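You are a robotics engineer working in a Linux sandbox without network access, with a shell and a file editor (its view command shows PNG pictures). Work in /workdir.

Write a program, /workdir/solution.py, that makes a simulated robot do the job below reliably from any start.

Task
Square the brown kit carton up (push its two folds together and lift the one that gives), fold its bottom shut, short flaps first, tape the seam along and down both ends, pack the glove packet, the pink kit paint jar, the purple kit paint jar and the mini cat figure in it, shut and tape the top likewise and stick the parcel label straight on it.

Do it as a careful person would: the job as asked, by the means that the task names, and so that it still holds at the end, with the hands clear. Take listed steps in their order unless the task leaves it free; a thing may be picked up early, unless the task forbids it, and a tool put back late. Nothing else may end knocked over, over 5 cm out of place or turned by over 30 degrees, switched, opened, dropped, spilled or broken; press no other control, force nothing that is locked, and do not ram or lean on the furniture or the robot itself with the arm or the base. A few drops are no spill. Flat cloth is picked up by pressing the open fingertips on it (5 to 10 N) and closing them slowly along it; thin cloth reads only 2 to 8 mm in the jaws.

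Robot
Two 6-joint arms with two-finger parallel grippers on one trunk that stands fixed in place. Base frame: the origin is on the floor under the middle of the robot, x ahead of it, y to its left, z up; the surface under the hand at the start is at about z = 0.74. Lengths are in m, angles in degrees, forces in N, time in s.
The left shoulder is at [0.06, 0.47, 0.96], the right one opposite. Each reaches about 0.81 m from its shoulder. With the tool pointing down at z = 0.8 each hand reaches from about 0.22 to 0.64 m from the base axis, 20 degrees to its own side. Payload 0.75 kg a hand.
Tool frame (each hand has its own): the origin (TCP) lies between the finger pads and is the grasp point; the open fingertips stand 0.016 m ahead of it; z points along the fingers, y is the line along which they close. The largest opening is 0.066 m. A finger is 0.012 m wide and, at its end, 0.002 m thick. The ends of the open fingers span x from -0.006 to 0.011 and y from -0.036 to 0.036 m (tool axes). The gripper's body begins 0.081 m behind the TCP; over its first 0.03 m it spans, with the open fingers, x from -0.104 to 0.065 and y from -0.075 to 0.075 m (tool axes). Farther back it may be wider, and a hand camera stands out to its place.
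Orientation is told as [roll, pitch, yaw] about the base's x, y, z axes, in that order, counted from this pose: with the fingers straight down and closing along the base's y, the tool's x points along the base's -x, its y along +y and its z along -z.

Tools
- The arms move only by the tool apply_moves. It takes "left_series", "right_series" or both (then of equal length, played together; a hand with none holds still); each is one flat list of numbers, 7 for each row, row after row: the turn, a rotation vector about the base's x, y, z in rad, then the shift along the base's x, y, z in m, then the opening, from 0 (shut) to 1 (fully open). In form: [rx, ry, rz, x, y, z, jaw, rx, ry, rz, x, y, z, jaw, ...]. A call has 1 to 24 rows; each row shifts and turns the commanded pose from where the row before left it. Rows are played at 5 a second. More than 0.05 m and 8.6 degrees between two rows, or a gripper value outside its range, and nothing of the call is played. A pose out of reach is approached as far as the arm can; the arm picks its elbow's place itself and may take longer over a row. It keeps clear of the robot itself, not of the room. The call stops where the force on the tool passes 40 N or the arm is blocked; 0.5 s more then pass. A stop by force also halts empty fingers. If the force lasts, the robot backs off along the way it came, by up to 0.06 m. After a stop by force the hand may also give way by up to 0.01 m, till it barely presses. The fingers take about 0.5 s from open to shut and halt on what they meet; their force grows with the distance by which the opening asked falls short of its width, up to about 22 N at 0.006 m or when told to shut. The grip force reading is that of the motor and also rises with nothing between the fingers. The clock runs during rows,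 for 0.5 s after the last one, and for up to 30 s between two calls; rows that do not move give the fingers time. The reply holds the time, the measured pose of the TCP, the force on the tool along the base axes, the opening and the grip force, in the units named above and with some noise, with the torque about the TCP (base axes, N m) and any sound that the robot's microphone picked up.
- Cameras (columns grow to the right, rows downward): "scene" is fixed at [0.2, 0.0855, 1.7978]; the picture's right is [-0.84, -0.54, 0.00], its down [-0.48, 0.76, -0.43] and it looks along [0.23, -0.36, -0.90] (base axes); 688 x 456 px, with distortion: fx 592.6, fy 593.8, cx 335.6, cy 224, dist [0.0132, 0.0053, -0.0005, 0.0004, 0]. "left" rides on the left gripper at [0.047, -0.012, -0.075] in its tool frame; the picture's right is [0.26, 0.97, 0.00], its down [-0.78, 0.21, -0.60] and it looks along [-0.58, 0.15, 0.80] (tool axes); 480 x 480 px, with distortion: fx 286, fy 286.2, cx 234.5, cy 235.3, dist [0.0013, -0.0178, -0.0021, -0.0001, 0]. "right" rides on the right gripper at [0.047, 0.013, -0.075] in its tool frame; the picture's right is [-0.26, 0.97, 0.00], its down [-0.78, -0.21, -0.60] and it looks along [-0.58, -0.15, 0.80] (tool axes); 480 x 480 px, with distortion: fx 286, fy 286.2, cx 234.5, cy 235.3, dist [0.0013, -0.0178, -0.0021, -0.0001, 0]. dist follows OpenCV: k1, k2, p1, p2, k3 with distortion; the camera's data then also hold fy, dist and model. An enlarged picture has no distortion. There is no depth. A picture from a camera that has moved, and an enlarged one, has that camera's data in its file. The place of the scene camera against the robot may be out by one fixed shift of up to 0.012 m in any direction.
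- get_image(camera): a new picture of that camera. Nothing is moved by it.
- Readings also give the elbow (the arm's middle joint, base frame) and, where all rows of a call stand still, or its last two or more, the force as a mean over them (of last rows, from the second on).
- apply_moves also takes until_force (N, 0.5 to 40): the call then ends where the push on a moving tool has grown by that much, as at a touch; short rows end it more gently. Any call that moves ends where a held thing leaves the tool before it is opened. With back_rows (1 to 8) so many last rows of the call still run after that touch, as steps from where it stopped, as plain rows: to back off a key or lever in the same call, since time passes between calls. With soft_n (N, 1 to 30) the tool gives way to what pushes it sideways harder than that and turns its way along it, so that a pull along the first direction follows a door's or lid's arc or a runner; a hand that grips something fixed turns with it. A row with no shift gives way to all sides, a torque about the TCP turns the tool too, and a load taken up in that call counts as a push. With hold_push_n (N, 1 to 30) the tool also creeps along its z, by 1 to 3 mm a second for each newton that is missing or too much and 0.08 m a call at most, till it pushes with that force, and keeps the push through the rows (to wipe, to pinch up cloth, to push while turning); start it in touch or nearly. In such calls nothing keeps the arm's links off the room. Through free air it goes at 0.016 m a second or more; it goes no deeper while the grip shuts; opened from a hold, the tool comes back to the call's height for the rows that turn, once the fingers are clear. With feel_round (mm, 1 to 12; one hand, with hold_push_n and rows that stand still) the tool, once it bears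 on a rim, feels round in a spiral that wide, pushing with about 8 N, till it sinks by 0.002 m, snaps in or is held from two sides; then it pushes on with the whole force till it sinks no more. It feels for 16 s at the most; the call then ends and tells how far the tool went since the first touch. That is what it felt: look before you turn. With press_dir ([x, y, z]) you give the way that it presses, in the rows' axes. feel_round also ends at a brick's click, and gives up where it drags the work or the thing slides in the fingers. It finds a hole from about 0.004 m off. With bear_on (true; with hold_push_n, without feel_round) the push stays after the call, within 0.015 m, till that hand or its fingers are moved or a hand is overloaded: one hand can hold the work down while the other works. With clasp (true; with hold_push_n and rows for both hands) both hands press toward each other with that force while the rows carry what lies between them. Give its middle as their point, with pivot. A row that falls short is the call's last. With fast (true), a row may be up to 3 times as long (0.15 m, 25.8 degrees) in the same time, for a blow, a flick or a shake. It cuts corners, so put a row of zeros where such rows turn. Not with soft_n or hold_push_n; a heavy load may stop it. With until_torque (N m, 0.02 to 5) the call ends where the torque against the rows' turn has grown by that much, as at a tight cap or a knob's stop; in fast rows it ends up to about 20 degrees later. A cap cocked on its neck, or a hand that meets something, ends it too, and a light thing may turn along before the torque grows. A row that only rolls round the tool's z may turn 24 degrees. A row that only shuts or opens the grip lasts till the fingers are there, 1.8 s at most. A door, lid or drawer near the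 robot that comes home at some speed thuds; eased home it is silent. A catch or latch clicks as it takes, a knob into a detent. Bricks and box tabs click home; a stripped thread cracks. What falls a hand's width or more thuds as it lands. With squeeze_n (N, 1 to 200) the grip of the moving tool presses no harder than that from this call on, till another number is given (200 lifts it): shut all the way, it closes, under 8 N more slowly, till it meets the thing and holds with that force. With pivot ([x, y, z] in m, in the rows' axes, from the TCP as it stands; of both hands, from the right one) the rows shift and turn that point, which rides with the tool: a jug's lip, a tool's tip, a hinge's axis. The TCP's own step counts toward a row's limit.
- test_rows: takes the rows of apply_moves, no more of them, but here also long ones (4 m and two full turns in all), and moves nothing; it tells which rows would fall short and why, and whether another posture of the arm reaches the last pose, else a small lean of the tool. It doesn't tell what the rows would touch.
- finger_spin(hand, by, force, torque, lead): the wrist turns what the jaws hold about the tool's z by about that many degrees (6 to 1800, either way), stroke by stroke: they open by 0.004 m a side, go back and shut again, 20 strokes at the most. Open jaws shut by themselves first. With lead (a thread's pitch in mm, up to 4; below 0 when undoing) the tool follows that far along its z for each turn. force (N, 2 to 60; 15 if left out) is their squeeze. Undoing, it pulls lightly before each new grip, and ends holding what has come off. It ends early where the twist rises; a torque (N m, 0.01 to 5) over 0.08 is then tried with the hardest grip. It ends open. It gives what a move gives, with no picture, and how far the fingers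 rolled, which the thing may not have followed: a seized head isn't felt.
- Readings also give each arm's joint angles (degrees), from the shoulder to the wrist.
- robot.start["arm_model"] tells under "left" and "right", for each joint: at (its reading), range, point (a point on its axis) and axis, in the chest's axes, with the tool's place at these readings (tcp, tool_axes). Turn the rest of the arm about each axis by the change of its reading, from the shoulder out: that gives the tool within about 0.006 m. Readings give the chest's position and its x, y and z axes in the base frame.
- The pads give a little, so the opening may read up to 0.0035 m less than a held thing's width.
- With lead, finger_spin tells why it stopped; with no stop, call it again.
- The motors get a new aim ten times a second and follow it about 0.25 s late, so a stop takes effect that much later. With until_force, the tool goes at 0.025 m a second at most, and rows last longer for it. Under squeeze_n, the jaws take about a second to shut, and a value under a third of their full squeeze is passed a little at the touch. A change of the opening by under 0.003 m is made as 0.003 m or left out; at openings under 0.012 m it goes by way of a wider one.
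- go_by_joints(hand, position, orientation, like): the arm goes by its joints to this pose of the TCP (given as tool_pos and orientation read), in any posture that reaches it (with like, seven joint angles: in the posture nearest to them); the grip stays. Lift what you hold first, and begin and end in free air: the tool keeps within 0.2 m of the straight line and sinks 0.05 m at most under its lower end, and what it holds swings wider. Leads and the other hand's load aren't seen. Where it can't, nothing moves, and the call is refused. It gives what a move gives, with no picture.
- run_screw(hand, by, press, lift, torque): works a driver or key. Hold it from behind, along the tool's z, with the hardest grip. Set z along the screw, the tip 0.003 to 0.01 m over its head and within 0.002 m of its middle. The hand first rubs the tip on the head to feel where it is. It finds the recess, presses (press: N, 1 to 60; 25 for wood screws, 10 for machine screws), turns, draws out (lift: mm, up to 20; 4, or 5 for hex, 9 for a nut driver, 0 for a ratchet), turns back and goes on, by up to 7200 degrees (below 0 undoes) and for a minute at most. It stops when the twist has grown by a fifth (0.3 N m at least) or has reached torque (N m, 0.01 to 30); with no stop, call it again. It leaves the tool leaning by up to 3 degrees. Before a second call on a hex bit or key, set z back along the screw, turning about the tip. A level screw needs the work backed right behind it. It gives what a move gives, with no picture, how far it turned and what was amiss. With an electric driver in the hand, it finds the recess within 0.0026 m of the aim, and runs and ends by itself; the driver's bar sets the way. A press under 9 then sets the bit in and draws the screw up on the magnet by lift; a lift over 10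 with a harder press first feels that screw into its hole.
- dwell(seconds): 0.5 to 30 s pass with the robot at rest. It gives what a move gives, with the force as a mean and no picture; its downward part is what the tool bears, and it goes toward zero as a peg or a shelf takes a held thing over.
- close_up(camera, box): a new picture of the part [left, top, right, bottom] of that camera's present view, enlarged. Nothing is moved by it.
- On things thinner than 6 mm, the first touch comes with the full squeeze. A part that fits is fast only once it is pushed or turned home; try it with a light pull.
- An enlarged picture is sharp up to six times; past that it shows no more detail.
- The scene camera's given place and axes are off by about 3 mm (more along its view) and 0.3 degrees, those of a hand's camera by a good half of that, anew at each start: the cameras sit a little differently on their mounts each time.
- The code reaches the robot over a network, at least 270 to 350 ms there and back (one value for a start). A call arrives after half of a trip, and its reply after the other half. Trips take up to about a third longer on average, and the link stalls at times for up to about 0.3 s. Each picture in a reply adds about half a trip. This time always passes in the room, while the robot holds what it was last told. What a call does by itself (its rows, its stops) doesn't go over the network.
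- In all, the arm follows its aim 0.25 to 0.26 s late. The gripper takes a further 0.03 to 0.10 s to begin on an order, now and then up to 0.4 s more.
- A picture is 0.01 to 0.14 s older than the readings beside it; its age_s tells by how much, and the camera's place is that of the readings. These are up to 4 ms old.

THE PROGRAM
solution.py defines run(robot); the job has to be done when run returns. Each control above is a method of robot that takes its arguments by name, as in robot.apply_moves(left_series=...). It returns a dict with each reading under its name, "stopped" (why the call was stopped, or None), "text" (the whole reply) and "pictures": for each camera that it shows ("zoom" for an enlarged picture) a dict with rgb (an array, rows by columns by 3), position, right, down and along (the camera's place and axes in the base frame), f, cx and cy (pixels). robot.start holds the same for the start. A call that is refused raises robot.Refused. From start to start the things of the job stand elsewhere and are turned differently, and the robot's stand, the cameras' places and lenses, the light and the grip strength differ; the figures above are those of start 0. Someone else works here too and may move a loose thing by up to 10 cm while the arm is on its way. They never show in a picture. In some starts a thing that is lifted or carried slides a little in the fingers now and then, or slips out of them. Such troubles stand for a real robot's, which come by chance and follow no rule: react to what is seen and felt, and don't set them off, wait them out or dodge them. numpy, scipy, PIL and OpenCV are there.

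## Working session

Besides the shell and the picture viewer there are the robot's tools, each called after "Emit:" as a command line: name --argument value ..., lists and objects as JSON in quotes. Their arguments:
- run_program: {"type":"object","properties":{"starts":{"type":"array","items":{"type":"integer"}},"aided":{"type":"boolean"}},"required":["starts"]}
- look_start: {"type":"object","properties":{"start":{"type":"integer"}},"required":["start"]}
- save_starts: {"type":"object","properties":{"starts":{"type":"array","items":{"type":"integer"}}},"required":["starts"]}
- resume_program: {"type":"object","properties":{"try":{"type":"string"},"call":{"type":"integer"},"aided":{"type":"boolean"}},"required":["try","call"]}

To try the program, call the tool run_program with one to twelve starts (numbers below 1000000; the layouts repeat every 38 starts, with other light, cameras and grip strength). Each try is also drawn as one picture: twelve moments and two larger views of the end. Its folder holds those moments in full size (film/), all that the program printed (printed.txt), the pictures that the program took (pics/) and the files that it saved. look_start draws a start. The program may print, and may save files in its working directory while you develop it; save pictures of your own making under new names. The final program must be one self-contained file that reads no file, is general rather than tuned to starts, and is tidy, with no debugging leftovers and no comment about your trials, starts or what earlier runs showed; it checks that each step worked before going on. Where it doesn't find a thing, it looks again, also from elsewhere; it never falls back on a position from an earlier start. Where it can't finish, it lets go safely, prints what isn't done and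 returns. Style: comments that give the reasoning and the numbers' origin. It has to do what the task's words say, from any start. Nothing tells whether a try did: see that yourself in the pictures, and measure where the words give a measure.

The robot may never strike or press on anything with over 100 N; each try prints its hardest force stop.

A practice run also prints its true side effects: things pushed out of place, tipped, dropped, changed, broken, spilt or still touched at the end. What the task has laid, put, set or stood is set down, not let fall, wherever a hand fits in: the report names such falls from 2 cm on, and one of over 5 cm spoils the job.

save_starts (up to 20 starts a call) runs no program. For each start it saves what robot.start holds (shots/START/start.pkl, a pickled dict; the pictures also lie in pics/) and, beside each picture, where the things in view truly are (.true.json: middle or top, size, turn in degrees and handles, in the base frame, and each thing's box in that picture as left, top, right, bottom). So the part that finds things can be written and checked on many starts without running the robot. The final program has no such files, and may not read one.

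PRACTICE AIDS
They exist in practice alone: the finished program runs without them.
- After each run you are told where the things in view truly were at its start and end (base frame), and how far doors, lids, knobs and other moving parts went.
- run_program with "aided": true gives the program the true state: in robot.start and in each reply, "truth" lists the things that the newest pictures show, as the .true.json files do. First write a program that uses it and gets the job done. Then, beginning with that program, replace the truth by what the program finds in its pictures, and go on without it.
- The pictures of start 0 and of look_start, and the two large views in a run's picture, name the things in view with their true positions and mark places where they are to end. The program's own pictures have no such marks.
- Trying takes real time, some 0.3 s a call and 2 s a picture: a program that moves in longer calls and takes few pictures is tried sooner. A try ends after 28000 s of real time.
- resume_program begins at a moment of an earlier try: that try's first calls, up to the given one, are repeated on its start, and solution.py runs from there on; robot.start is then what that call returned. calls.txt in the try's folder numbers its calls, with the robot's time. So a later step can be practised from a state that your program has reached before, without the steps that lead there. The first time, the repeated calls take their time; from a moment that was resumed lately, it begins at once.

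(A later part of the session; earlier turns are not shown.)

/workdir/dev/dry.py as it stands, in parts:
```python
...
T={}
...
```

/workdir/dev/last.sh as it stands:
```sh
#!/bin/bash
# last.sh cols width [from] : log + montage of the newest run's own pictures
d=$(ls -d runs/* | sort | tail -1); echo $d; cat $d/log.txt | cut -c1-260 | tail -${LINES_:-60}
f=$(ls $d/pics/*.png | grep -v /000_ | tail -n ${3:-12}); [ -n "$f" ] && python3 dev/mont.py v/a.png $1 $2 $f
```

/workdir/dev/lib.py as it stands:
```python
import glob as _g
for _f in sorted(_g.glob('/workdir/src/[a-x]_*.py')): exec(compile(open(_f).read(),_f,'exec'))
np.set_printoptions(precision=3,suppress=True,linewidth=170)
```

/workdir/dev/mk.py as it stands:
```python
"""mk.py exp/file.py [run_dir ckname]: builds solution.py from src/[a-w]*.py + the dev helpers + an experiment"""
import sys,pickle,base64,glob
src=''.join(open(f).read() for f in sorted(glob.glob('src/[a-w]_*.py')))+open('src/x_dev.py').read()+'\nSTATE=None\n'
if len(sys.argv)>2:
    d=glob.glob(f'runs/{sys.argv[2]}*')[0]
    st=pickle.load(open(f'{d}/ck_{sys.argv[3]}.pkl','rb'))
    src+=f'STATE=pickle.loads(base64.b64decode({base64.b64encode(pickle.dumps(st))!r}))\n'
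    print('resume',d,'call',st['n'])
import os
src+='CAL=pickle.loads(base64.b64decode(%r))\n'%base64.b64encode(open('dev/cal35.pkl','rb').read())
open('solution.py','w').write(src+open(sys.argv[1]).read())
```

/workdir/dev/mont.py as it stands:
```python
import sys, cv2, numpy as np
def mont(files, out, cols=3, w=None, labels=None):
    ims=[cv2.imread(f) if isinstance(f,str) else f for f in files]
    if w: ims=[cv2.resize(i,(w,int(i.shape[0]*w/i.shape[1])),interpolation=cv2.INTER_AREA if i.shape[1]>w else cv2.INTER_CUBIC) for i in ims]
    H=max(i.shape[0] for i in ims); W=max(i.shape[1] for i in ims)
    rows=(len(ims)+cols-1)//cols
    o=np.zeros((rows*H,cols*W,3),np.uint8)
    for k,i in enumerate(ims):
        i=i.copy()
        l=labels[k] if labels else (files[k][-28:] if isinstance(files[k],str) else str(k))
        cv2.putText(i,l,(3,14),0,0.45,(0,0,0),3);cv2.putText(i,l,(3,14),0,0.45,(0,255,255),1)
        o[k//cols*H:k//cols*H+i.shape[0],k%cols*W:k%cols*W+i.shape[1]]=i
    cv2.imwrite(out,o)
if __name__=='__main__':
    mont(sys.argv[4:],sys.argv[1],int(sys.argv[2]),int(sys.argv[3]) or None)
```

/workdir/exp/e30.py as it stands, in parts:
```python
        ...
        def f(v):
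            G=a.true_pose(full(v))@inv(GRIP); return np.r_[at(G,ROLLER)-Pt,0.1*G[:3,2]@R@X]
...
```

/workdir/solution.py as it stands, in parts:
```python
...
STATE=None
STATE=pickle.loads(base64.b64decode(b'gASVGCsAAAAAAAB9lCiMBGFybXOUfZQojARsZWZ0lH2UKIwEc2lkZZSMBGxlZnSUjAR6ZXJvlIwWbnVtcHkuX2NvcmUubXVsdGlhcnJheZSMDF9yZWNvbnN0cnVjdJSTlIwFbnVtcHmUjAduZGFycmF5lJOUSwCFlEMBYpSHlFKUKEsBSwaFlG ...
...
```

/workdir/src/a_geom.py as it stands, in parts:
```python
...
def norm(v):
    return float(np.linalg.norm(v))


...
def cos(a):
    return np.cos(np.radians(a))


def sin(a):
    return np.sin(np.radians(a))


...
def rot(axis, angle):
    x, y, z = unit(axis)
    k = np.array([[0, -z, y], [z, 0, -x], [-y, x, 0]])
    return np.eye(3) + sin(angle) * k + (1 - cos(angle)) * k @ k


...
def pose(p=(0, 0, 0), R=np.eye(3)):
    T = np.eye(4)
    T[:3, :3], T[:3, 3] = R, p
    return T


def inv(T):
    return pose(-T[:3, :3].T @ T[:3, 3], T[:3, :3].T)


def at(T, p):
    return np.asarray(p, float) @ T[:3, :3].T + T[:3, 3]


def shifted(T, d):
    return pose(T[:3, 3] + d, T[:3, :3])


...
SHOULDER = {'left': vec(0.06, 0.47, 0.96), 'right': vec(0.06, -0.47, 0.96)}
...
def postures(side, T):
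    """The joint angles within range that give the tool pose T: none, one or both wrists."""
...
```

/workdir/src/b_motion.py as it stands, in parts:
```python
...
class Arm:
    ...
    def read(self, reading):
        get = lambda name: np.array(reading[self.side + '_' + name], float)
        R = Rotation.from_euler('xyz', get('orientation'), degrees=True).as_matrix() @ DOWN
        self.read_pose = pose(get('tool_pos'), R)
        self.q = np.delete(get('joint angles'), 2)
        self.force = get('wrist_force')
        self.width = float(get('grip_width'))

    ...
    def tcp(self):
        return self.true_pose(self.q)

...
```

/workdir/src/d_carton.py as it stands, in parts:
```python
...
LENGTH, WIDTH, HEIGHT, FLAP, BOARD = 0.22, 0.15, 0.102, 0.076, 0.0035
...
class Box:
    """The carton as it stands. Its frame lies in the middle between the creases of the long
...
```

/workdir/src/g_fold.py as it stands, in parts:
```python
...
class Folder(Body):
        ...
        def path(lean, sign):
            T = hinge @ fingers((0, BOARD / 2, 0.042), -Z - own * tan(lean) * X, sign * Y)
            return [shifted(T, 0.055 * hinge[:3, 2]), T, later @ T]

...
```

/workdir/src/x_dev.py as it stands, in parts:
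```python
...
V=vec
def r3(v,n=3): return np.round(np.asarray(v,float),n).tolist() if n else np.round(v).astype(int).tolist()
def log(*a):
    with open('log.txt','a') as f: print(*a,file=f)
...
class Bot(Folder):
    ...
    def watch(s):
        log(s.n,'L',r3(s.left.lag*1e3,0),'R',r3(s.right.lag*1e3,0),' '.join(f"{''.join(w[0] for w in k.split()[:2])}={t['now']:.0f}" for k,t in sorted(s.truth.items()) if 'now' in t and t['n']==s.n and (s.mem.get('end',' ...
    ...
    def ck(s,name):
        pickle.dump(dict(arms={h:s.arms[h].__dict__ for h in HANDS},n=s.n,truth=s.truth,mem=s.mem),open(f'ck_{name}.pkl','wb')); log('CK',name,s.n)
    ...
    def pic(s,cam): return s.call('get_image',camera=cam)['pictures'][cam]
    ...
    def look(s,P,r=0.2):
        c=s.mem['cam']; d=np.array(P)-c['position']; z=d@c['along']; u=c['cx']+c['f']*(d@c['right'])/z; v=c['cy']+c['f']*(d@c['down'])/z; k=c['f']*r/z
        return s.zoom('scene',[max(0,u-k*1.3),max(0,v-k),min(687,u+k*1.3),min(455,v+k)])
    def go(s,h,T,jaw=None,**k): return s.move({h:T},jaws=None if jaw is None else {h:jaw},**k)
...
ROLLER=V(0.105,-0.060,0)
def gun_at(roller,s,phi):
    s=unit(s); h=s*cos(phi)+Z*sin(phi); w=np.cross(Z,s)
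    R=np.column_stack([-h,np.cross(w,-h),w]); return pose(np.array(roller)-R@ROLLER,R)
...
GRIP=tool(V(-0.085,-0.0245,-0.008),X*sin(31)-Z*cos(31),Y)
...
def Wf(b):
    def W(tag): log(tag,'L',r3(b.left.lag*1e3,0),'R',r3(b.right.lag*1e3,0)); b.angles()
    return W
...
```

View /workdir/v/a.png

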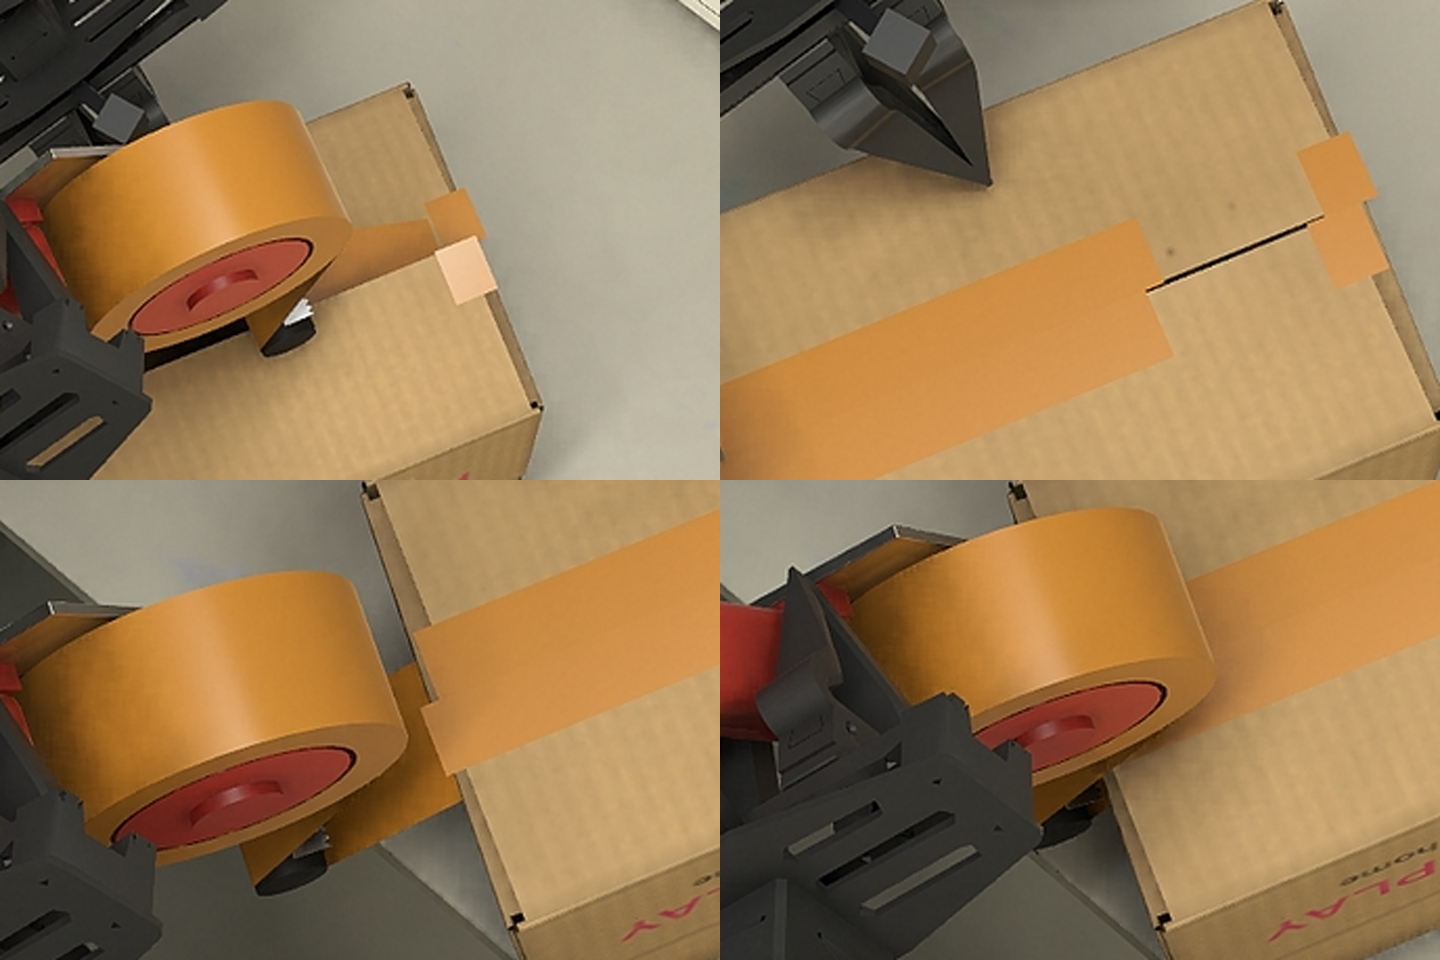

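```bash
cd /workdir
cat > exp/e31.py <<'EOF'
def run(robot):
    b=Bot(robot,STATE); C=V(0.39,-0.1,0.9); W=Wf(b); a=b.right
    K=pose(V(0.4,-0.098,0.917),rot(Z,153)); R=K[:3,:3]
    b.box=Box(K); b.box.flaps.update(near=90,far=95,left=90,right=90)
    def GP(x,z,al): return gun_at(at(K,(x,0,z)),R@X,al)@GRIP
    xw=0.11+BOARD+0.012; zt=BOARD+0.012
    def roller(): return at(b.right.tcp@inv(GRIP),ROLLER)
    ex=[np.zeros(3)]
    def roll(steps,speed=0.05):
        for x,z,al,n,press in steps:
            n=R@V(cos(n),0,sin(n)); want=at(K,(x,0,z))
            ok=b.go('right',shifted(GP(x,z,al),ex[0]-press*n),speed=speed)
            s=want-roller()
            if press>0: s=s-n*(n@s)
            ex[0]=ex[0]+0.8*s; ex[0]*=min(1,0.02/max(norm(ex[0]),1e-9))
            t=b.truth['red tape gun']; Pg=b.right.tcp@inv(GRIP)
            log(b.n,r3([x*1e3,z*1e3,al,press*1e3],0),'rol',r3(1e3*at(inv(K),roller()),0),'ex',r3(R.T@ex[0]*1e3,0),'F',r3(R.T@a.force,0),'dq',r3(a.q-a.aim,1),'g',r3(1e3*(at(inv(Pg),V(*t['centre']))+V(0.0365,0.009,0)),0),'L',r3(R.T@b.left.lag*1e3,0))
    E=at(K,(-0.11,0,0))
    roll([(-xw-0.015,-0.06,112,180,0),(-xw-0.008,-0.06,112,180,0)]+[(-xw,-0.06,112,180,p) for p in (0.006,0.012,0.018,0.024)]+[(-xw,z,112,180,0.024) for z in (-0.045,-0.03,-0.015,-0.004)])
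    b.ck('edge')
    roll([(-0.112+0.0135*cos(n),0.002+0.0135*sin(n),110,n,p) for n,p in ((165,0.02),(140,0.016),(115,0.014),(90,0.014))])
    roll([(-0.095,zt,105,90,0.014),(-0.075,zt,100,90,0.014),(-0.05,zt,100,90,0.014),(-0.02,zt,100,90,0.014)])
    b.watch(); b.ck('half')
    b.go('right',GP(-0.02,zt+0.012,100),speed=0.05)
    A=a.aim; B=[q-a.zero for q in postures('right',inv(a.base)@GP(-0.06,zt+0.012,70)) if q[4]>0][0]
    b.go('right',GP(-0.06,zt+0.06,75),speed=0.05); b.look(E,0.15); b.pic('left')
EOF
python3 dev/mk.py exp/e31.py 056 start && python3 dev/dry.py 35
```

```text
resume runs/056_start35 call 268
dry ok 22 calls 46 rows 0 bad
```

Emit:
resume_program --try "runs/056_start35" --call 268 --aided true

```text
start 35: the program ran to its end; ended at 570 s after 22 calls; force stops 0; side effects: kit carton back bottom is still touched; kit carton front bottom is still touched; pk gun is still touched; picture: runs/059_start35/film.png
truly, at the start (base frame, m): brown kit carton middle [0.474, -0.105, 0.742], turned -90.0 degrees; glove packet middle [0.44, 0.348, 0.753], turned 91.0 degrees; brown kit carton inside top [0.429, -0.105, 0.818], turned -90.0 degrees; kit paint jar middle [0.566, 0.042, 0.765], turned 7.0 degrees; kit paint jar middle [0.497, 0.235, 0.765], turned 35.0 degrees; mini cat figure middle [0.352, 0.304, 0.778], turned -99.0 degrees; parcel label middle [0.594, 0.195, 0.815], turned -90.0 degrees; brown kit carton left bottom flap middle [0.389, -0.07, 0.748], turned to 0.0 degrees (shut 90.0, open 0.0); brown kit carton front bottom flap middle [0.385, -0.105, 0.742], turned to 0.0 degrees (shut 90.0, open 0.0); label feeder middle [0.62, 0.195, 0.777], turned -90.0 degrees; brown kit carton back bottom flap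 middle [0.385, -0.255, 0.751], turned to 0.0 degrees (shut 90.0, open 0.0); brown kit carton left wall middle [0.474, -0.07, 0.748], turned to 2.0 degrees (shut 90.0, open 0.0); brown kit carton back wall middle [0.474, -0.255, 0.751], turned to 178.0 degrees (shut 90.0, open 0.0); brown kit carton left top flap middle [0.559, -0.07, 0.748], turned to 0.0 degrees (shut 90.0, open 0.0)
truly, at the end (base frame, m): brown kit carton middle [0.36, -0.166, 0.866], turned -28.0 degrees; glove packet middle [0.44, 0.348, 0.753], turned 91.0 degrees; brown kit carton inside top [0.396, -0.098, 0.911], turned -28.0 degrees; kit paint jar middle [0.577, 0.111, 0.765], turned 39.0 degrees; kit paint jar middle [0.497, 0.235, 0.765], turned 35.0 degrees; mini cat figure middle [0.352, 0.304, 0.778], turned -99.0 degrees; parcel label middle [0.594, 0.195, 0.815], turned -90.0 degrees; brown kit carton left bottom flap middle [0.333, -0.065, 0.911], turned to 92.7 degrees (shut 90.0, open 0.0); brown kit carton front bottom flap middle [0.378, -0.132, 0.917], turned to 90.4 degrees (shut 90.0, open 0.0); brown kit carton back bottom flap middle [0.418, -0.066, 0.917], turned to 90.6 degrees (shut 90.0, open 0.0); brown kit carton left wall middle [0.3, -0.046, 0.866], turned to 88.3 degrees (shut 90.0, open 0.0); red tape gun middle [0.464, -0.136, 1.131], turned -50.0 degrees; brown kit carton right bottom flap middle [0.464, -0.133, 0.909], turned to 96.8 degrees (shut 90.0, open 0.0); brown kit carton front top flap middle [0.361, -0.164, 0.778], turned to 3.0 degrees (shut 90.0, open 0.0); brown kit carton right wall middle [0.497, -0.152, 0.866], turned to 88.3 degrees (shut 90.0, open 0.0); label feeder middle [0.62, 0.195, 0.777], turned -90.0 degrees
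truly, parts that move: brown kit carton left bottom flap turns from 90 (shut) to 0 (open) degrees: 0 at the start, 0 to 92.7 on the way, 92.7 at the end; brown kit carton front bottom flap turns from 90 (shut) to 0 (open) degrees: 0 at the start, 0 to 90.4 on the way, 90.4 at the end; brown kit carton back bottom flap turns from 90 (shut) to 0 (open) degrees: 0 at the start, 0 to 90.6 on the way, 90.6 at the end; brown kit carton left wall turns from 90 (shut) to 0 (open) degrees: 2 at the start, 2 to 88.3 on the way, 88.3 at the end; brown kit carton back wall turns from 90 (shut) to 0 (open) degrees: 178 at the start, 178 to 178 on the way, 178 at the end; brown kit carton left top flap turns from 90 (shut) to 0 (open) degrees: 0 at the start, 0 to 0 on the way, 0 at the end; brown kit carton right bottom flap turns from 90 (shut) to 0 (open) degrees: 96.8 at the start, 96.8 to 96.8 on the way, 96.8 at the end; brown kit carton front top flap turns from 90 (shut) to 0 (open) degrees: 3.3 at the start, 3 to 3.4 on the way, 3 at the end
```

```bash
cd /workdir && dev/last.sh 2 600 2
```

```text
runs/059_start35
269 [-140, -60, 112, 0] rol [-140, -1, -67] ex [-1, 0, 6] F [-15, -11, -4] dq [0.0, 0.9, -0.1, 0.1, -0.3, 0.2] g [1, 3, 1] L [-5, 2, 18]
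270 [-134, -60, 112, 0] rol [-134, -1, -62] ex [0, 1, 7] F [-14, -10, -5] dq [-0.0, 1.3, -0.6, 0.2, -0.1, 0.3] g [0, 3, 0] L [-5, 2, 18]
271 [-126, -60, 112, 6] rol [-123, 1, -59] ex [0, 0, 7] F [-15, -10, -4] dq [-0.3, 1.3, -0.9, -0.0, 0.1, 0.3] g [2, 3, 1] L [-5, 2, 18]
272 [-126, -60, 112, 12] rol [-123, 1, -62] ex [0, -1, 8] F [-15, -10, -4] dq [-0.6, 1.3, -0.9, -0.1, -0.1, -0.6] g [1, 3, 0] L [-5, 2, 18]
273 [-126, -60, 112, 18] rol [-119, 1, -60] ex [0, -1, 8] F [-15, -10, -4] dq [-0.8, 1.2, -0.8, -0.0, -0.2, -1.0] g [2, 4, 0] L [-5, 2, 18]
274 [-126, -60, 112, 24] rol [-115, 0, -61] ex [0, -1, 9] F [-16, -10, -4] dq [-0.7, 1.2, -0.8, -0.1, -0.5, -1.3] g [0, 5, 2] L [-5, 3, 18]
275 [-126, -45, 112, 24] rol [-114, 0, -46] ex [0, -2, 10] F [-5, -2, -10] dq [-0.6, 1.3, -0.7, -0.3, -0.3, -1.2] g [0, 6, 1] L [-5, 3, 18]
276 [-126, -30, 112, 24] rol [-113, 0, -30] ex [0, -2, 10] F [-5, 0, -10] dq [-0.7, 1.4, -1.0, -0.3, -0.0, -1.1] g [0, 5, 1] L [-5, 3, 18]
277 [-126, -15, 112, 24] rol [-112, 0, -15] ex [0, -2, 10] F [-6, -1, -9] dq [-0.6, 1.0, -0.3, -0.1, -0.3, -1.5] g [0, 6, 2] L [-5, 3, 18]
278 [-126, -4, 112, 24] rol [-112, -1, -4] ex [0, -1, 10] F [-4, -1, -10] dq [-0.5, 1.0, -0.2, -0.1, -0.6, -1.5] g [0, 7, 2] L [-5, 3, 18]
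CK edge 278
279 [-125, 5, 110, 20] rol [-113, -2, 3] ex [0, 1, 10] F [-10, -5, -6] dq [-0.3, 1.1, -0.6, 0.1, -0.3, -0.7] g [0, 6, 2] L [-5, 3, 18]
280 [-122, 11, 110, 16] rol [-112, 0, 9] ex [-3, 1, 6] F [11, 9, -7] dq [0.0, 0.3, -0.6, -0.4, -0.0, 0.4] g [0, 6, 2] L [-5, 3, 18]
281 [-118, 14, 110, 14] rol [-118, 0, 8] ex [-1, 1, 7] F [11, 8, -7] dq [-0.0, 0.4, -0.9, -0.4, 0.1, 0.4] g [1, 6, 2] L [-5, 3, 18]
282 [-112, 16, 110, 14] rol [-115, 2, 5] ex [2, -1, 7] F [-11, -9, -3] dq [-0.2, 0.8, -0.8, -0.3, 0.3, 0.4] g [0, 6, 2] L [-5, 3, 18]
283 [-95, 16, 105, 14] rol [-108, 3, 1] ex [12, -3, 7] F [-15, -10, -2] dq [-0.8, 0.9, -0.6, -0.6, -0.2, -1.0] g [0, 7, 1] L [-5, 2, 17]
284 apply_moves !! None ['heard: rip']
284 [-75, 16, 100, 14] rol [-88, 1, 0] ex [19, -3, 6] F [-15, -9, -2] dq [-1.1, 1.0, -0.7, -0.8, -0.7, -2.4] g [-2, 13, 2] L [-5, 2, 17]
285 [-50, 16, 100, 14] rol [-70, 3, -2] ex [19, -3, 3] F [-19, -10, -2] dq [-1.9, 1.0, -0.9, -1.3, -0.8, -4.2] g [-4, 18, 2] L [-5, 2, 17]
286 [-20, 16, 100, 14] rol [-53, 4, -5] ex [20, -3, 1] F [-21, -9, -2] dq [-2.4, 0.8, -0.9, -2.0, -1.3, -5.7] g [-5, 23, 3] L [-3, 4, 17]
286 L [1, -5, 17] R [23, -19, -3] bb=91 fb=90 lb=92 lw=88 rb=97
CK half 286
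287 apply_moves !! None ['heard: snap']
```

View /workdir/v/a.png

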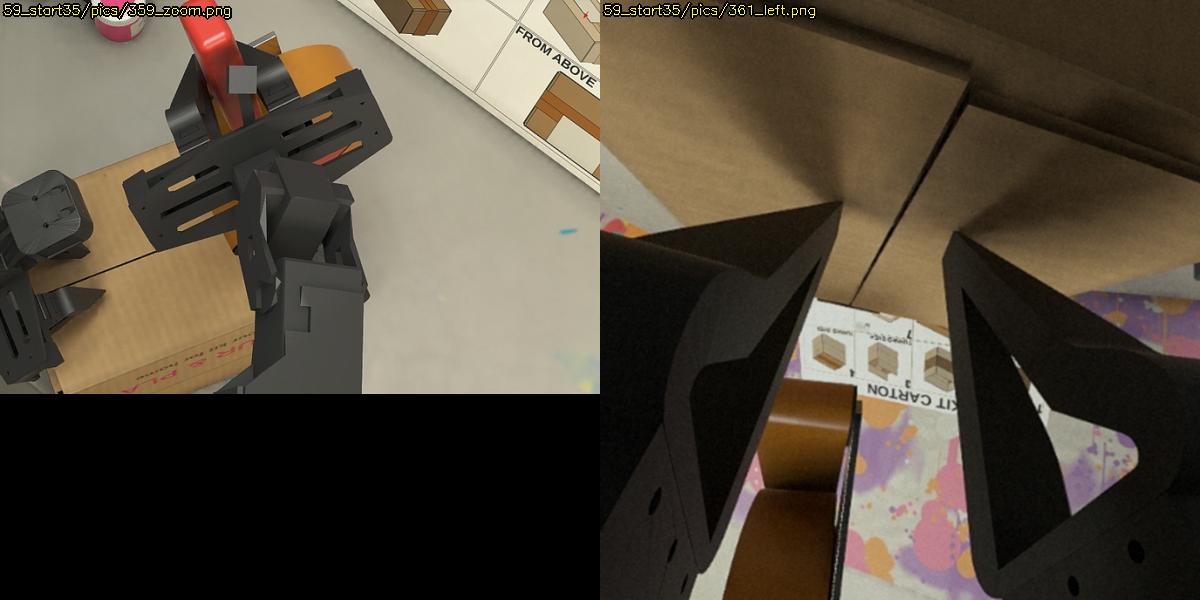

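```bash
cd /workdir && python3 - <<'EOF'
s=open('exp/e31.py').read()
i=s.index("    E=at(K,(-0.11,0,0))")
s=s[:i]+"""    E=at(K,(-0.11,0,0))
    b.go('right',GP(-xw-0.03,-0.07,135))
    roll([(-xw-0.015,-0.075,135,180,0),(-xw-0.008,-0.075,135,180,0),(-xw,-0.075,135,180,0.006),(-xw,-0.065,135,180,0.006),(-xw,-0.052,135,180,0.006),(-xw,-0.05,135,180,0.014),(-xw,-0.04,135,180,0.014),(-xw,-0.028,135,180,0.014),(-xw,-0.026,135,180,0.024),(-xw,-0.015,135,180,0.024),(-xw,-0.004,135,180,0.024)])
    b.ck('edge')
    roll([(-xw-0.003,0.0,130,180,0),(-xw,0.025,120,90,0),(-0.1,0.025,110,90,0),(-0.1,zt,110,90,0.007),(-0.1,zt,110,90,0.016),(-0.085,zt,110,90,0.016),(-0.07,zt,110,90,0.016),(-0.07,zt,100,90,0.016),(-0.045,zt,100,90,0.016),(-0.045,zt,90,90,0.016),(-0.02,zt,90,90,0.016)])
    b.watch(); b.ck('half')
    b.go('right',GP(-0.02,zt+0.012,100),speed=0.05)
    b.pic('left'); b.go('right',GP(-0.03,zt+0.06,80),speed=0.05); b.look(E,0.15); b.pic('left')
"""
open('exp/e31.py','w').write(s)
EOF
python3 dev/mk.py exp/e31.py 056 start && python3 dev/dry.py 35
```

```text
resume runs/056_start35 call 268Traceback (most recent call last):
  File "/workdir/dev/dry.py", line 40, in <module>
    r=Robot(); G['run'](r); print('dry ok',r.n,'calls',r.rows,'rows',r.bad,'bad')
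               ~~~~~~~~^^^
  File "solution.py", line 857, in run
    b.go('right',GP(-xw-0.03,-0.07,135))
    ~~~~^^^^^^^^^^^^^^^^^^^^^^^^^^^^^^^^
  File "solution.py", line 751, in go
    def go(s,h,T,jaw=None,**k): return s.move({h:T},jaws=None if jaw is None else {h:jaw},**k)
                                       ~~~~~~^^^^^^^^^^^^^^^^^^^^^^^^^^^^^^^^^^^^^^^^^^^^^^^^^
  File "solution.py", line 401, in move
    raise Trouble(f'the {side} hand cannot reach {np.round(T[:3, 3], 2)}')
Trouble: the right hand cannot reach [ 0.68 -0.23  0.96]
```

```bash
cd /workdir && sed -i "s/b.go('right',GP(-xw-0.03,-0.07,135))/b.go('right',GP(-xw-0.02,-0.07,133))/; s/,135,180,/,133,180,/g" exp/e31.py && python3 dev/mk.py exp/e31.py 056 start && python3 dev/dry.py 35
```

```text
resume runs/056_start35 call 268Traceback (most recent call last):
  File "/workdir/dev/dry.py", line 40, in <module>
    r=Robot(); G['run'](r); print('dry ok',r.n,'calls',r.rows,'rows',r.bad,'bad')
               ~~~~~~~~^^^
  File "solution.py", line 857, in run
    b.go('right',GP(-xw-0.02,-0.07,133))
    ~~~~^^^^^^^^^^^^^^^^^^^^^^^^^^^^^^^^
  File "solution.py", line 751, in go
    def go(s,h,T,jaw=None,**k): return s.move({h:T},jaws=None if jaw is None else {h:jaw},**k)
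                                       ~~~~~~^^^^^^^^^^^^^^^^^^^^^^^^^^^^^^^^^^^^^^^^^^^^^^^^^
  File "solution.py", line 401, in move
    raise Trouble(f'the {side} hand cannot reach {np.round(T[:3, 3], 2)}')
Trouble: the right hand cannot reach [ 0.67 -0.23  0.96]
```

```bash
cd /workdir && cat > /tmp/t1.py <<'EOF'
import sys; sys.path.insert(0,'dev')
from lib import *
xw=0.11+BOARD+0.012; zt=BOARD+0.012
for pos,hd in (((0.4,-0.098),153),((0.38,-0.13),153),((0.4,-0.14),140),((0.42,-0.18),135),((0.42,-0.16),125)):
    K=pose(V(*pos,0.917),rot(Z,hd)); R=K[:3,:3]
    print(pos,hd)
    for x,z,al in ((-xw-.015,-0.06,125),(-xw-.015,-0.06,135),(-xw-.015,-0.06,150),(-xw-.015,-0.06,165),(xw+.015,-0.06,35),(xw+.015,-0.06,15),(xw+.015,-0.06,0)):
        T=gun_at(at(K,(x,0,z)),R@X,al)@GRIP
        w=T[:3,3]-0.2*T[:3,2]
        print('  ',r3([x,z]),al,r3(T[:3,3],2),'wrist',r3(w,2),round(norm(w-SHOULDER['right']),3),[r3(q,0) for q in postures('right',T)])
EOF
python3 /tmp/t1.py
```

```text
(0.4, -0.098) 153
   [-0.14, -0.06] 125 [0.65, -0.22, 0.99] wrist [0.63, -0.4, 1.08] 0.583 [[7, 52, 43, 65, 74, 132], [7, 52, 43, -115, -74, -48]]
   [-0.14, -0.06] 135 [0.67, -0.23, 0.97] wrist [0.66, -0.41, 1.04] 0.606 []
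   [-0.14, -0.06] 150 [0.69, -0.24, 0.92] wrist [0.69, -0.43, 0.97] 0.634 []
   [-0.14, -0.06] 165 [0.7, -0.24, 0.87] wrist [0.71, -0.44, 0.9] 0.655 []
   [0.14, -0.06] 35 [0.16, 0.03, 1.0] wrist [0.0, -0.08, 1.05] 0.405 [[98, 18, 107, -92, 57, -118], [98, 18, 107, 88, -57, 62]]
   [0.14, -0.06] 15 [0.12, 0.05, 0.94] wrist [-0.04, -0.06, 0.97] 0.427 [[104, 33, 102, -98, 71, -122], [104, 33, 102, 82, -71, 58]]
   [0.14, -0.06] 0 [0.11, 0.06, 0.89] wrist [-0.06, -0.05, 0.89] 0.445 [[106, 45, 97, -103, 80, -127], [106, 45, 97, 77, -80, 53]]
(0.38, -0.13) 153
   [-0.14, -0.06] 125 [0.63, -0.25, 0.99] wrist [0.61, -0.43, 1.08] 0.56 [[4, 45, 56, 67, 75, 125], [4, 45, 56, -113, -75, -55]]
   [-0.14, -0.06] 135 [0.65, -0.26, 0.97] wrist [0.64, -0.44, 1.04] 0.584 [[2, 56, 42, 69, 81, 134], [2, 56, 42, -111, -81, -46]]
   [-0.14, -0.06] 150 [0.67, -0.27, 0.92] wrist [0.67, -0.46, 0.97] 0.613 []
   [-0.14, -0.06] 165 [0.68, -0.27, 0.87] wrist [0.69, -0.47, 0.9] 0.634 []
   [0.14, -0.06] 35 [0.14, 0.0, 1.0] wrist [-0.02, -0.11, 1.05] 0.378 [[102, 14, 114, -91, 60, -115], [102, 14, 114, 89, -60, 65]]
   [0.14, -0.06] 15 [0.1, 0.02, 0.94] wrist [-0.06, -0.09, 0.97] 0.402 [[108, 30, 108, -96, 74, -119], [108, 30, 108, 84, -74, 61]]
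   [0.14, -0.06] 0 [0.09, 0.03, 0.89] wrist [-0.08, -0.08, 0.89] 0.421 [[110, 43, 103, -100, 83, -124], [110, 43, 103, 80, -83, 56]]
(0.4, -0.14) 140
   [-0.14, -0.06] 125 [0.62, -0.31, 0.99] wrist [0.55, -0.48, 1.08] 0.507 [[-1, 33, 78, 71, 64, 118], [-1, 33, 78, -109, -64, -62]]
   [-0.14, -0.06] 135 [0.63, -0.33, 0.97] wrist [0.58, -0.5, 1.04] 0.528 [[-4, 41, 70, 74, 71, 123], [-4, 41, 70, -106, -71, -57]]
   [-0.14, -0.06] 150 [0.65, -0.34, 0.92] wrist [0.61, -0.53, 0.97] 0.554 [[-6, 54, 59, 78, 79, 133], [-6, 54, 59, -102, -79, -47]]
   [-0.14, -0.06] 165 [0.66, -0.35, 0.87] wrist [0.63, -0.54, 0.9] 0.574 [[-7, 66, 48, 84, 85, 143], [-7, 66, 48, -96, -85, -37]]
   [0.14, -0.06] 35 [0.19, 0.04, 1.0] wrist [0.02, -0.03, 1.05] 0.448 [[95, 25, 96, -84, 66, -123], [95, 25, 96, 96, -66, 57]]
   [0.14, -0.06] 15 [0.16, 0.07, 0.94] wrist [-0.02, 0.0, 0.97] 0.478 [[100, 40, 87, -90, 77, -130], [100, 40, 87, 90, -77, 50]]
   [0.14, -0.06] 0 [0.15, 0.08, 0.89] wrist [-0.04, 0.01, 0.89] 0.498 [[101, 52, 81, -95, 84, -137], [101, 52, 81, 85, -84, 43]]
(0.42, -0.18) 135
   [-0.14, -0.06] 125 [0.62, -0.37, 0.99] wrist [0.54, -0.53, 1.08] 0.501 [[-8, 31, 80, 71, 65, 116], [-8, 31, 80, -109, -65, -64]]
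   [-0.14, -0.06] 135 [0.64, -0.39, 0.97] wrist [0.57, -0.56, 1.04] 0.522 [[-10, 40, 72, 74, 72, 122], [-10, 40, 72, -106, -72, -58]]
   [-0.14, -0.06] 150 [0.65, -0.4, 0.92] wrist [0.6, -0.59, 0.97] 0.549 [[-12, 52, 62, 78, 79, 131], [-12, 52, 62, -102, -79, -49]]
   [-0.14, -0.06] 165 [0.66, -0.41, 0.87] wrist [0.61, -0.6, 0.9] 0.569 [[-13, 65, 51, 84, 85, 141], [-13, 65, 51, -96, -85, -39]]
   [0.14, -0.06] 35 [0.23, 0.02, 1.0] wrist [0.05, -0.04, 1.05] 0.439 [[91, 23, 98, -84, 67, -121], [91, 23, 98, 96, -67, 59]]
   [0.14, -0.06] 15 [0.2, 0.05, 0.94] wrist [0.01, -0.0, 0.97] 0.47 [[96, 39, 90, -90, 78, -129], [96, 39, 90, 90, -78, 51]]
   [0.14, -0.06] 0 [0.19, 0.06, 0.89] wrist [-0.0, 0.01, 0.89] 0.49 [[97, 51, 83, -95, 85, -135], [97, 51, 83, 85, -85, 45]]
(0.42, -0.16) 125
   [-0.14, -0.06] 125 [0.59, -0.38, 0.99] wrist [0.48, -0.53, 1.08] 0.44 [[-8, 20, 98, 78, 55, 111], [-8, 20, 98, -102, -55, -69]]
   [-0.14, -0.06] 135 [0.6, -0.4, 0.97] wrist [0.5, -0.56, 1.04] 0.456 [[-11, 28, 94, 81, 62, 114], [-11, 28, 94, -99, -62, -66]]
   [-0.14, -0.06] 150 [0.61, -0.42, 0.92] wrist [0.52, -0.59, 0.97] 0.478 [[-15, 40, 87, 85, 71, 119], [-15, 40, 87, -95, -71, -61]]
   [-0.14, -0.06] 165 [0.62, -0.43, 0.87] wrist [0.53, -0.61, 0.9] 0.498 [[-16, 51, 81, 90, 78, 125], [-16, 51, 81, -90, -78, -55]]
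   [0.14, -0.06] 35 [0.27, 0.07, 1.0] wrist [0.08, 0.04, 1.05] 0.52 [[88, 38, 73, -77, 74, -132], [88, 38, 73, 103, -74, 48]]
   [0.14, -0.06] 15 [0.25, 0.1, 0.94] wrist [0.05, 0.09, 0.97] 0.556 [[91, 55, 58, -84, 84, -145], [91, 55, 58, 96, -84, 35]]
   [0.14, -0.06] 0 [0.24, 0.12, 0.89] wrist [0.04, 0.1, 0.89] 0.576 [[92, 67, 48, -91, 88, -155], [92, 67, 48, 89, -88, 25]]
```

```bash
cd /workdir && sed -i "s/b.go('right',GP(-xw-0.02,-0.07,133))/b.go('right',GP(-xw-0.02,-0.07,125))/; s/,133,180,/,125,180,/g; s/(-xw-0.003,0.0,130,180,0),(-xw,0.025,120,90,0)/(-xw-0.003,0.0,122,180,0),(-xw,0.025,115,90,0)/" exp/e31.py && python3 dev/mk.py exp/e31.py 056 start && python3 dev/dry.py 35
```

```text
resume runs/056_start35 call 268
dry ok 28 calls 67 rows 0 bad
```

Emit:
resume_program --try "runs/056_start35" --call 268 --aided true

```text
start 35: the program ran to its end; ended at 581 s after 28 calls; force stops 4, the hardest at 40 N; side effects: kit carton back bottom is still touched; kit carton front bottom is still touched; pk gun is still touched; picture: runs/060_start35/film.png
truly, at the start (base frame, m): brown kit carton middle [0.474, -0.105, 0.742], turned -90.0 degrees; glove packet middle [0.44, 0.348, 0.753], turned 91.0 degrees; brown kit carton inside top [0.429, -0.105, 0.818], turned -90.0 degrees; kit paint jar middle [0.566, 0.042, 0.765], turned 7.0 degrees; kit paint jar middle [0.497, 0.235, 0.765], turned 35.0 degrees; mini cat figure middle [0.352, 0.304, 0.778], turned -99.0 degrees; parcel label middle [0.594, 0.195, 0.815], turned -90.0 degrees; brown kit carton left bottom flap middle [0.389, -0.07, 0.748], turned to 0.0 degrees (shut 90.0, open 0.0); brown kit carton front bottom flap middle [0.385, -0.105, 0.742], turned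 to 0.0 degrees (shut 90.0, open 0.0); label feeder middle [0.62, 0.195, 0.777], turned -90.0 degrees; brown kit carton back bottom flap middle [0.385, -0.255, 0.751], turned to 0.0 degrees (shut 90.0, open 0.0); brown kit carton left wall middle [0.474, -0.07, 0.748], turned to 2.0 degrees (shut 90.0, open 0.0); brown kit carton back wall middle [0.474, -0.255, 0.751], turned to 178.0 degrees (shut 90.0, open 0.0); brown kit carton left top flap middle [0.559, -0.07, 0.748], turned to 0.0 degrees (shut 90.0, open 0.0)
truly, at the end (base frame, m): brown kit carton middle [0.336, -0.151, 0.866], turned -27.0 degrees; glove packet middle [0.44, 0.348, 0.753], turned 91.0 degrees; brown kit carton inside top [0.37, -0.083, 0.911], turned -27.0 degrees; kit paint jar middle [0.577, 0.111, 0.765], turned 39.0 degrees; kit paint jar middle [0.497, 0.235, 0.765], turned 35.0 degrees; mini cat figure middle [0.352, 0.304, 0.778], turned -99.0 degrees; parcel label middle [0.594, 0.195, 0.815], turned -90.0 degrees; brown kit carton left bottom flap middle [0.305, -0.049, 0.914], turned to 89.5 degrees (shut 90.0, open 0.0); brown kit carton front bottom flap middle [0.353, -0.117, 0.919], turned to 87.0 degrees (shut 90.0, open 0.0); brown kit carton back bottom flap middle [0.388, -0.048, 0.919], turned to 87.3 degrees (shut 90.0, open 0.0); red tape gun middle [0.461, -0.122, 1.162], turned -20.0 degrees; brown kit carton left wall middle [0.271, -0.032, 0.866], turned to 90.0 degrees (shut 90.0, open 0.0); brown kit carton right bottom flap middle [0.436, -0.116, 0.909], turned to 96.7 degrees (shut 90.0, open 0.0); brown kit carton back wall middle [0.405, -0.014, 0.866], turned to 90.0 degrees (shut 90.0, open 0.0); brown kit carton right wall middle [0.47, -0.134, 0.866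], turned to 90.0 degrees (shut 90.0, open 0.0); brown kit carton front top flap middle [0.336, -0.15, 0.778], turned to 1.4 degrees (shut 90.0, open 0.0)
truly, parts that move: brown kit carton left bottom flap turns from 90 (shut) to 0 (open) degrees: 0 at the start, 0 to 92.5 on the way, 89.5 at the end; brown kit carton front bottom flap turns from 90 (shut) to 0 (open) degrees: 0 at the start, 0 to 90.4 on the way, 87 at the end; brown kit carton back bottom flap turns from 90 (shut) to 0 (open) degrees: 0 at the start, 0 to 90.6 on the way, 87.3 at the end; brown kit carton left wall turns from 90 (shut) to 0 (open) degrees: 2 at the start, 2 to 90.3 on the way, 90 at the end; brown kit carton back wall turns from 90 (shut) to 0 (open) degrees: 178 at the start, 90 to 178 on the way, 90 at the end; brown kit carton left top flap turns from 90 (shut) to 0 (open) degrees: 0 at the start, 0 to 0 on the way, 0 at the end; brown kit carton right bottom flap turns from 90 (shut) to 0 (open) degrees: 96.8 at the start, 96.7 to 96.8 on the way, 96.7 at the end; brown kit carton front top flap turns from 90 (shut) to 0 (open) degrees: 3.3 at the start, 1.4 to 3.3 on the way, 1.4 at the end
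```

```bash
cd /workdir && dev/last.sh 3 500 3; python3 -c "
import cv2,numpy as np,glob
a=cv2.imread('v/a.png'); f=cv2.imread(sorted(glob.glob('runs/*'))[-1]+'/film.png'); print(f.shape); f=f[f.shape[0]*5//9:]; f=cv2.resize(f,(a.shape[1],f.shape[0]*a.shape[1]//f.shape[1])); cv2.imwrite('v/a.png',np.vstack([a,f]))"; ls runs/060*/film
```

```text
runs/060_start35
270 [-140, -75, 125, 0] rol [-140, 0, -80] ex [-1, 0, 4] F [-18, -11, -5] dq [0.0, 0.8, -0.3, 0.1, -0.0, 0.2] g [1, 3, 1] L [-5, 2, 18]
271 [-134, -75, 125, 0] rol [-133, 0, -79] ex [-1, 0, 8] F [-18, -12, -5] dq [0.1, 1.3, -0.6, -0.0, 0.0, 0.2] g [0, 3, 1] L [-5, 2, 18]
272 [-126, -75, 125, 6] rol [-123, -1, -77] ex [-1, 1, 9] F [-17, -11, -6] dq [-0.1, 1.3, -0.7, -0.1, -0.3, 0.0] g [0, 3, 2] L [-5, 2, 18]
273 [-126, -65, 125, 6] rol [-123, 0, -67] ex [-1, 0, 10] F [-2, -2, -10] dq [-0.0, 1.1, -0.2, 0.0, -0.3, -0.8] g [0, 3, 2] L [-5, 3, 18]
274 [-126, -52, 125, 6] rol [-123, 0, -52] ex [-1, 0, 10] F [-4, -2, -9] dq [-0.1, 1.1, -0.4, 0.0, -0.3, -0.8] g [1, 2, 1] L [-5, 3, 18]
275 [-126, -50, 125, 14] rol [-121, 3, -49] ex [-1, -2, 9] F [-18, -12, -4] dq [-0.5, 0.7, -0.1, -0.3, -0.6, -0.9] g [0, 4, 1] L [-5, 3, 18]
276 [-126, -40, 125, 14] rol [-121, 0, -36] ex [-1, -2, 6] F [1, 1, -8] dq [-0.5, 0.6, -0.7, -0.2, -0.1, -0.8] g [1, 4, 2] L [-5, 3, 18]
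277 [-126, -28, 125, 14] rol [-120, 0, -30] ex [-1, -2, 7] F [-4, 0, -9] dq [-0.4, 0.8, -0.6, -0.4, -0.1, -0.7] g [0, 4, 2] L [-5, 3, 18]
278 apply_moves !! None ['heard: rip']
278 [-126, -26, 125, 24] rol [-115, 0, -29] ex [-1, -1, 10] F [-20, -12, -4] dq [-0.8, 1.0, -0.5, -0.1, -0.5, -1.4] g [0, 6, 1] L [-5, 3, 18]
279 [-126, -15, 125, 24] rol [-114, 1, -18] ex [-1, -2, 12] F [-6, -1, -9] dq [-0.6, 1.2, -0.6, -0.3, -0.3, -1.6] g [-1, 6, 2] L [-5, 3, 18]
280 [-126, -4, 125, 24] rol [-114, 0, -6] ex [-1, -2, 13] F [-4, -2, -9] dq [-0.6, 1.2, -0.6, -0.6, -0.3, -1.6] g [-1, 6, 2] L [-5, 3, 18]
CK edge 280
281 [-128, 0, 122, 0] rol [-130, -2, 15] ex [1, 0, 2] F [15, 10, -7] dq [-0.0, -0.6, 0.7, -0.1, -0.5, -0.2] g [0, 7, 2] L [-5, 3, 18]
282 apply_moves !! stopped in row 4 (right hand): the force on the tool passed its limit at 40 N (the readings are from after the stop); the commanded pose is now the measured one []
282 [-126, 25, 115, 0] rol [-125, 4, -22] ex [0, -2, 20] F [11, 9, -8] dq [0.0, 0.0, 0.0, 0.0, 0.0, 0.0] g [0, 6, 2] L [-5, 2, 18]
283 apply_moves !! stopped in row 4 (right hand): the force on the tool passed its limit at 40 N (the readings are from after the stop); the commanded pose is now the measured one []
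283 [-100, 25, 110, 0] rol [-120, -1, -28] ex [5, 0, 19] F [11, 10, -7] dq [0.0, 0.0, 0.0, 0.0, 0.0, 0.0] g [1, 7, 2] L [-5, 3, 19]
284 apply_moves !! stopped in row 4 (right hand): the force on the tool passed its limit at 40 N (the readings are from after the stop); the commanded pose is now the measured one []
284 [-100, 16, 110, 7] rol [-114, -1, -46] ex [13, 0, 15] F [9, 7, -6] dq [0.0, 0.0, 0.0, 0.0, 0.0, 0.0] g [0, 7, 2] L [-5, 3, 20]
285 apply_moves !! stopped in row 4 (right hand): the force on the tool passed its limit at 40 N (the readings are from after the stop); the commanded pose is now the measured one ['heard: snap']
285 [-100, 16, 110, 16] rol [-114, 2, -59] ex [17, -1, 11] F [9, 8, -7] dq [0.0, 0.0, 0.0, 0.0, 0.0, 0.0] g [-1, 6, 2] L [-5, 3, 20]
286 apply_moves !! None ['heard: rip']
286 [-85, 16, 110, 16] rol [-84, -7, 22] ex [16, 5, 11] F [-15, -10, -1] dq [-0.6, 0.5, -3.1, -0.2, 0.3, -0.1] g [-2, 11, 3] L [-4, 5, 22]
287 [-70, 16, 110, 16] rol [-59, -6, 27] ex [7, 10, 11] F [-12, -10, -1] dq [-0.0, 0.4, -2.9, 0.4, 0.3, 1.4] g [-1, 10, 2] L [-4, 5, 22]
288 [-70, 16, 100, 16] rol [-65, 1, 27] ex [3, 9, 11] F [-9, -8, -2] dq [-0.2, 0.6, -3.1, 0.3, 1.3, 1.4] g [-1, 10, 2] L [-5, 4, 22]
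289 [-45, 16, 100, 16] rol [-43, 0, 26] ex [1, 9, 11] F [-9, -9, -2] dq [-0.1, 0.8, -3.3, -0.1, 1.4, 1.8] g [-1, 9, 3] L [-5, 4, 22]
290 [-45, 16, 90, 16] rol [-45, -2, 28] ex [1, 10, 11] F [-8, -10, -1] dq [-0.2, 0.9, -3.7, 0.1, 1.9, 1.3] g [1, 9, 2] L [-5, 4, 22]
291 [-20, 16, 90, 16] rol [-21, 1, 27] ex [1, 10, 11] F [-6, -10, -2] dq [-0.3, 0.7, -3.4, -0.2, 1.8, 1.2] g [0, 8, 3] L [-5, 4, 22]
291 L [3, -6, 22] R [5, 4, 16] bb=87 fb=87 lb=90 lw=90 rb=97
CK half 291
(1000, 1280, 3)
00_540s.png
01_540s.png
02_540s.png
03_570s.png
04_570s.png
05_570s.png
06_570s.png
07_570s.png
08_570s.png
09_581s.png
10_581s.png
11_581s.png
```

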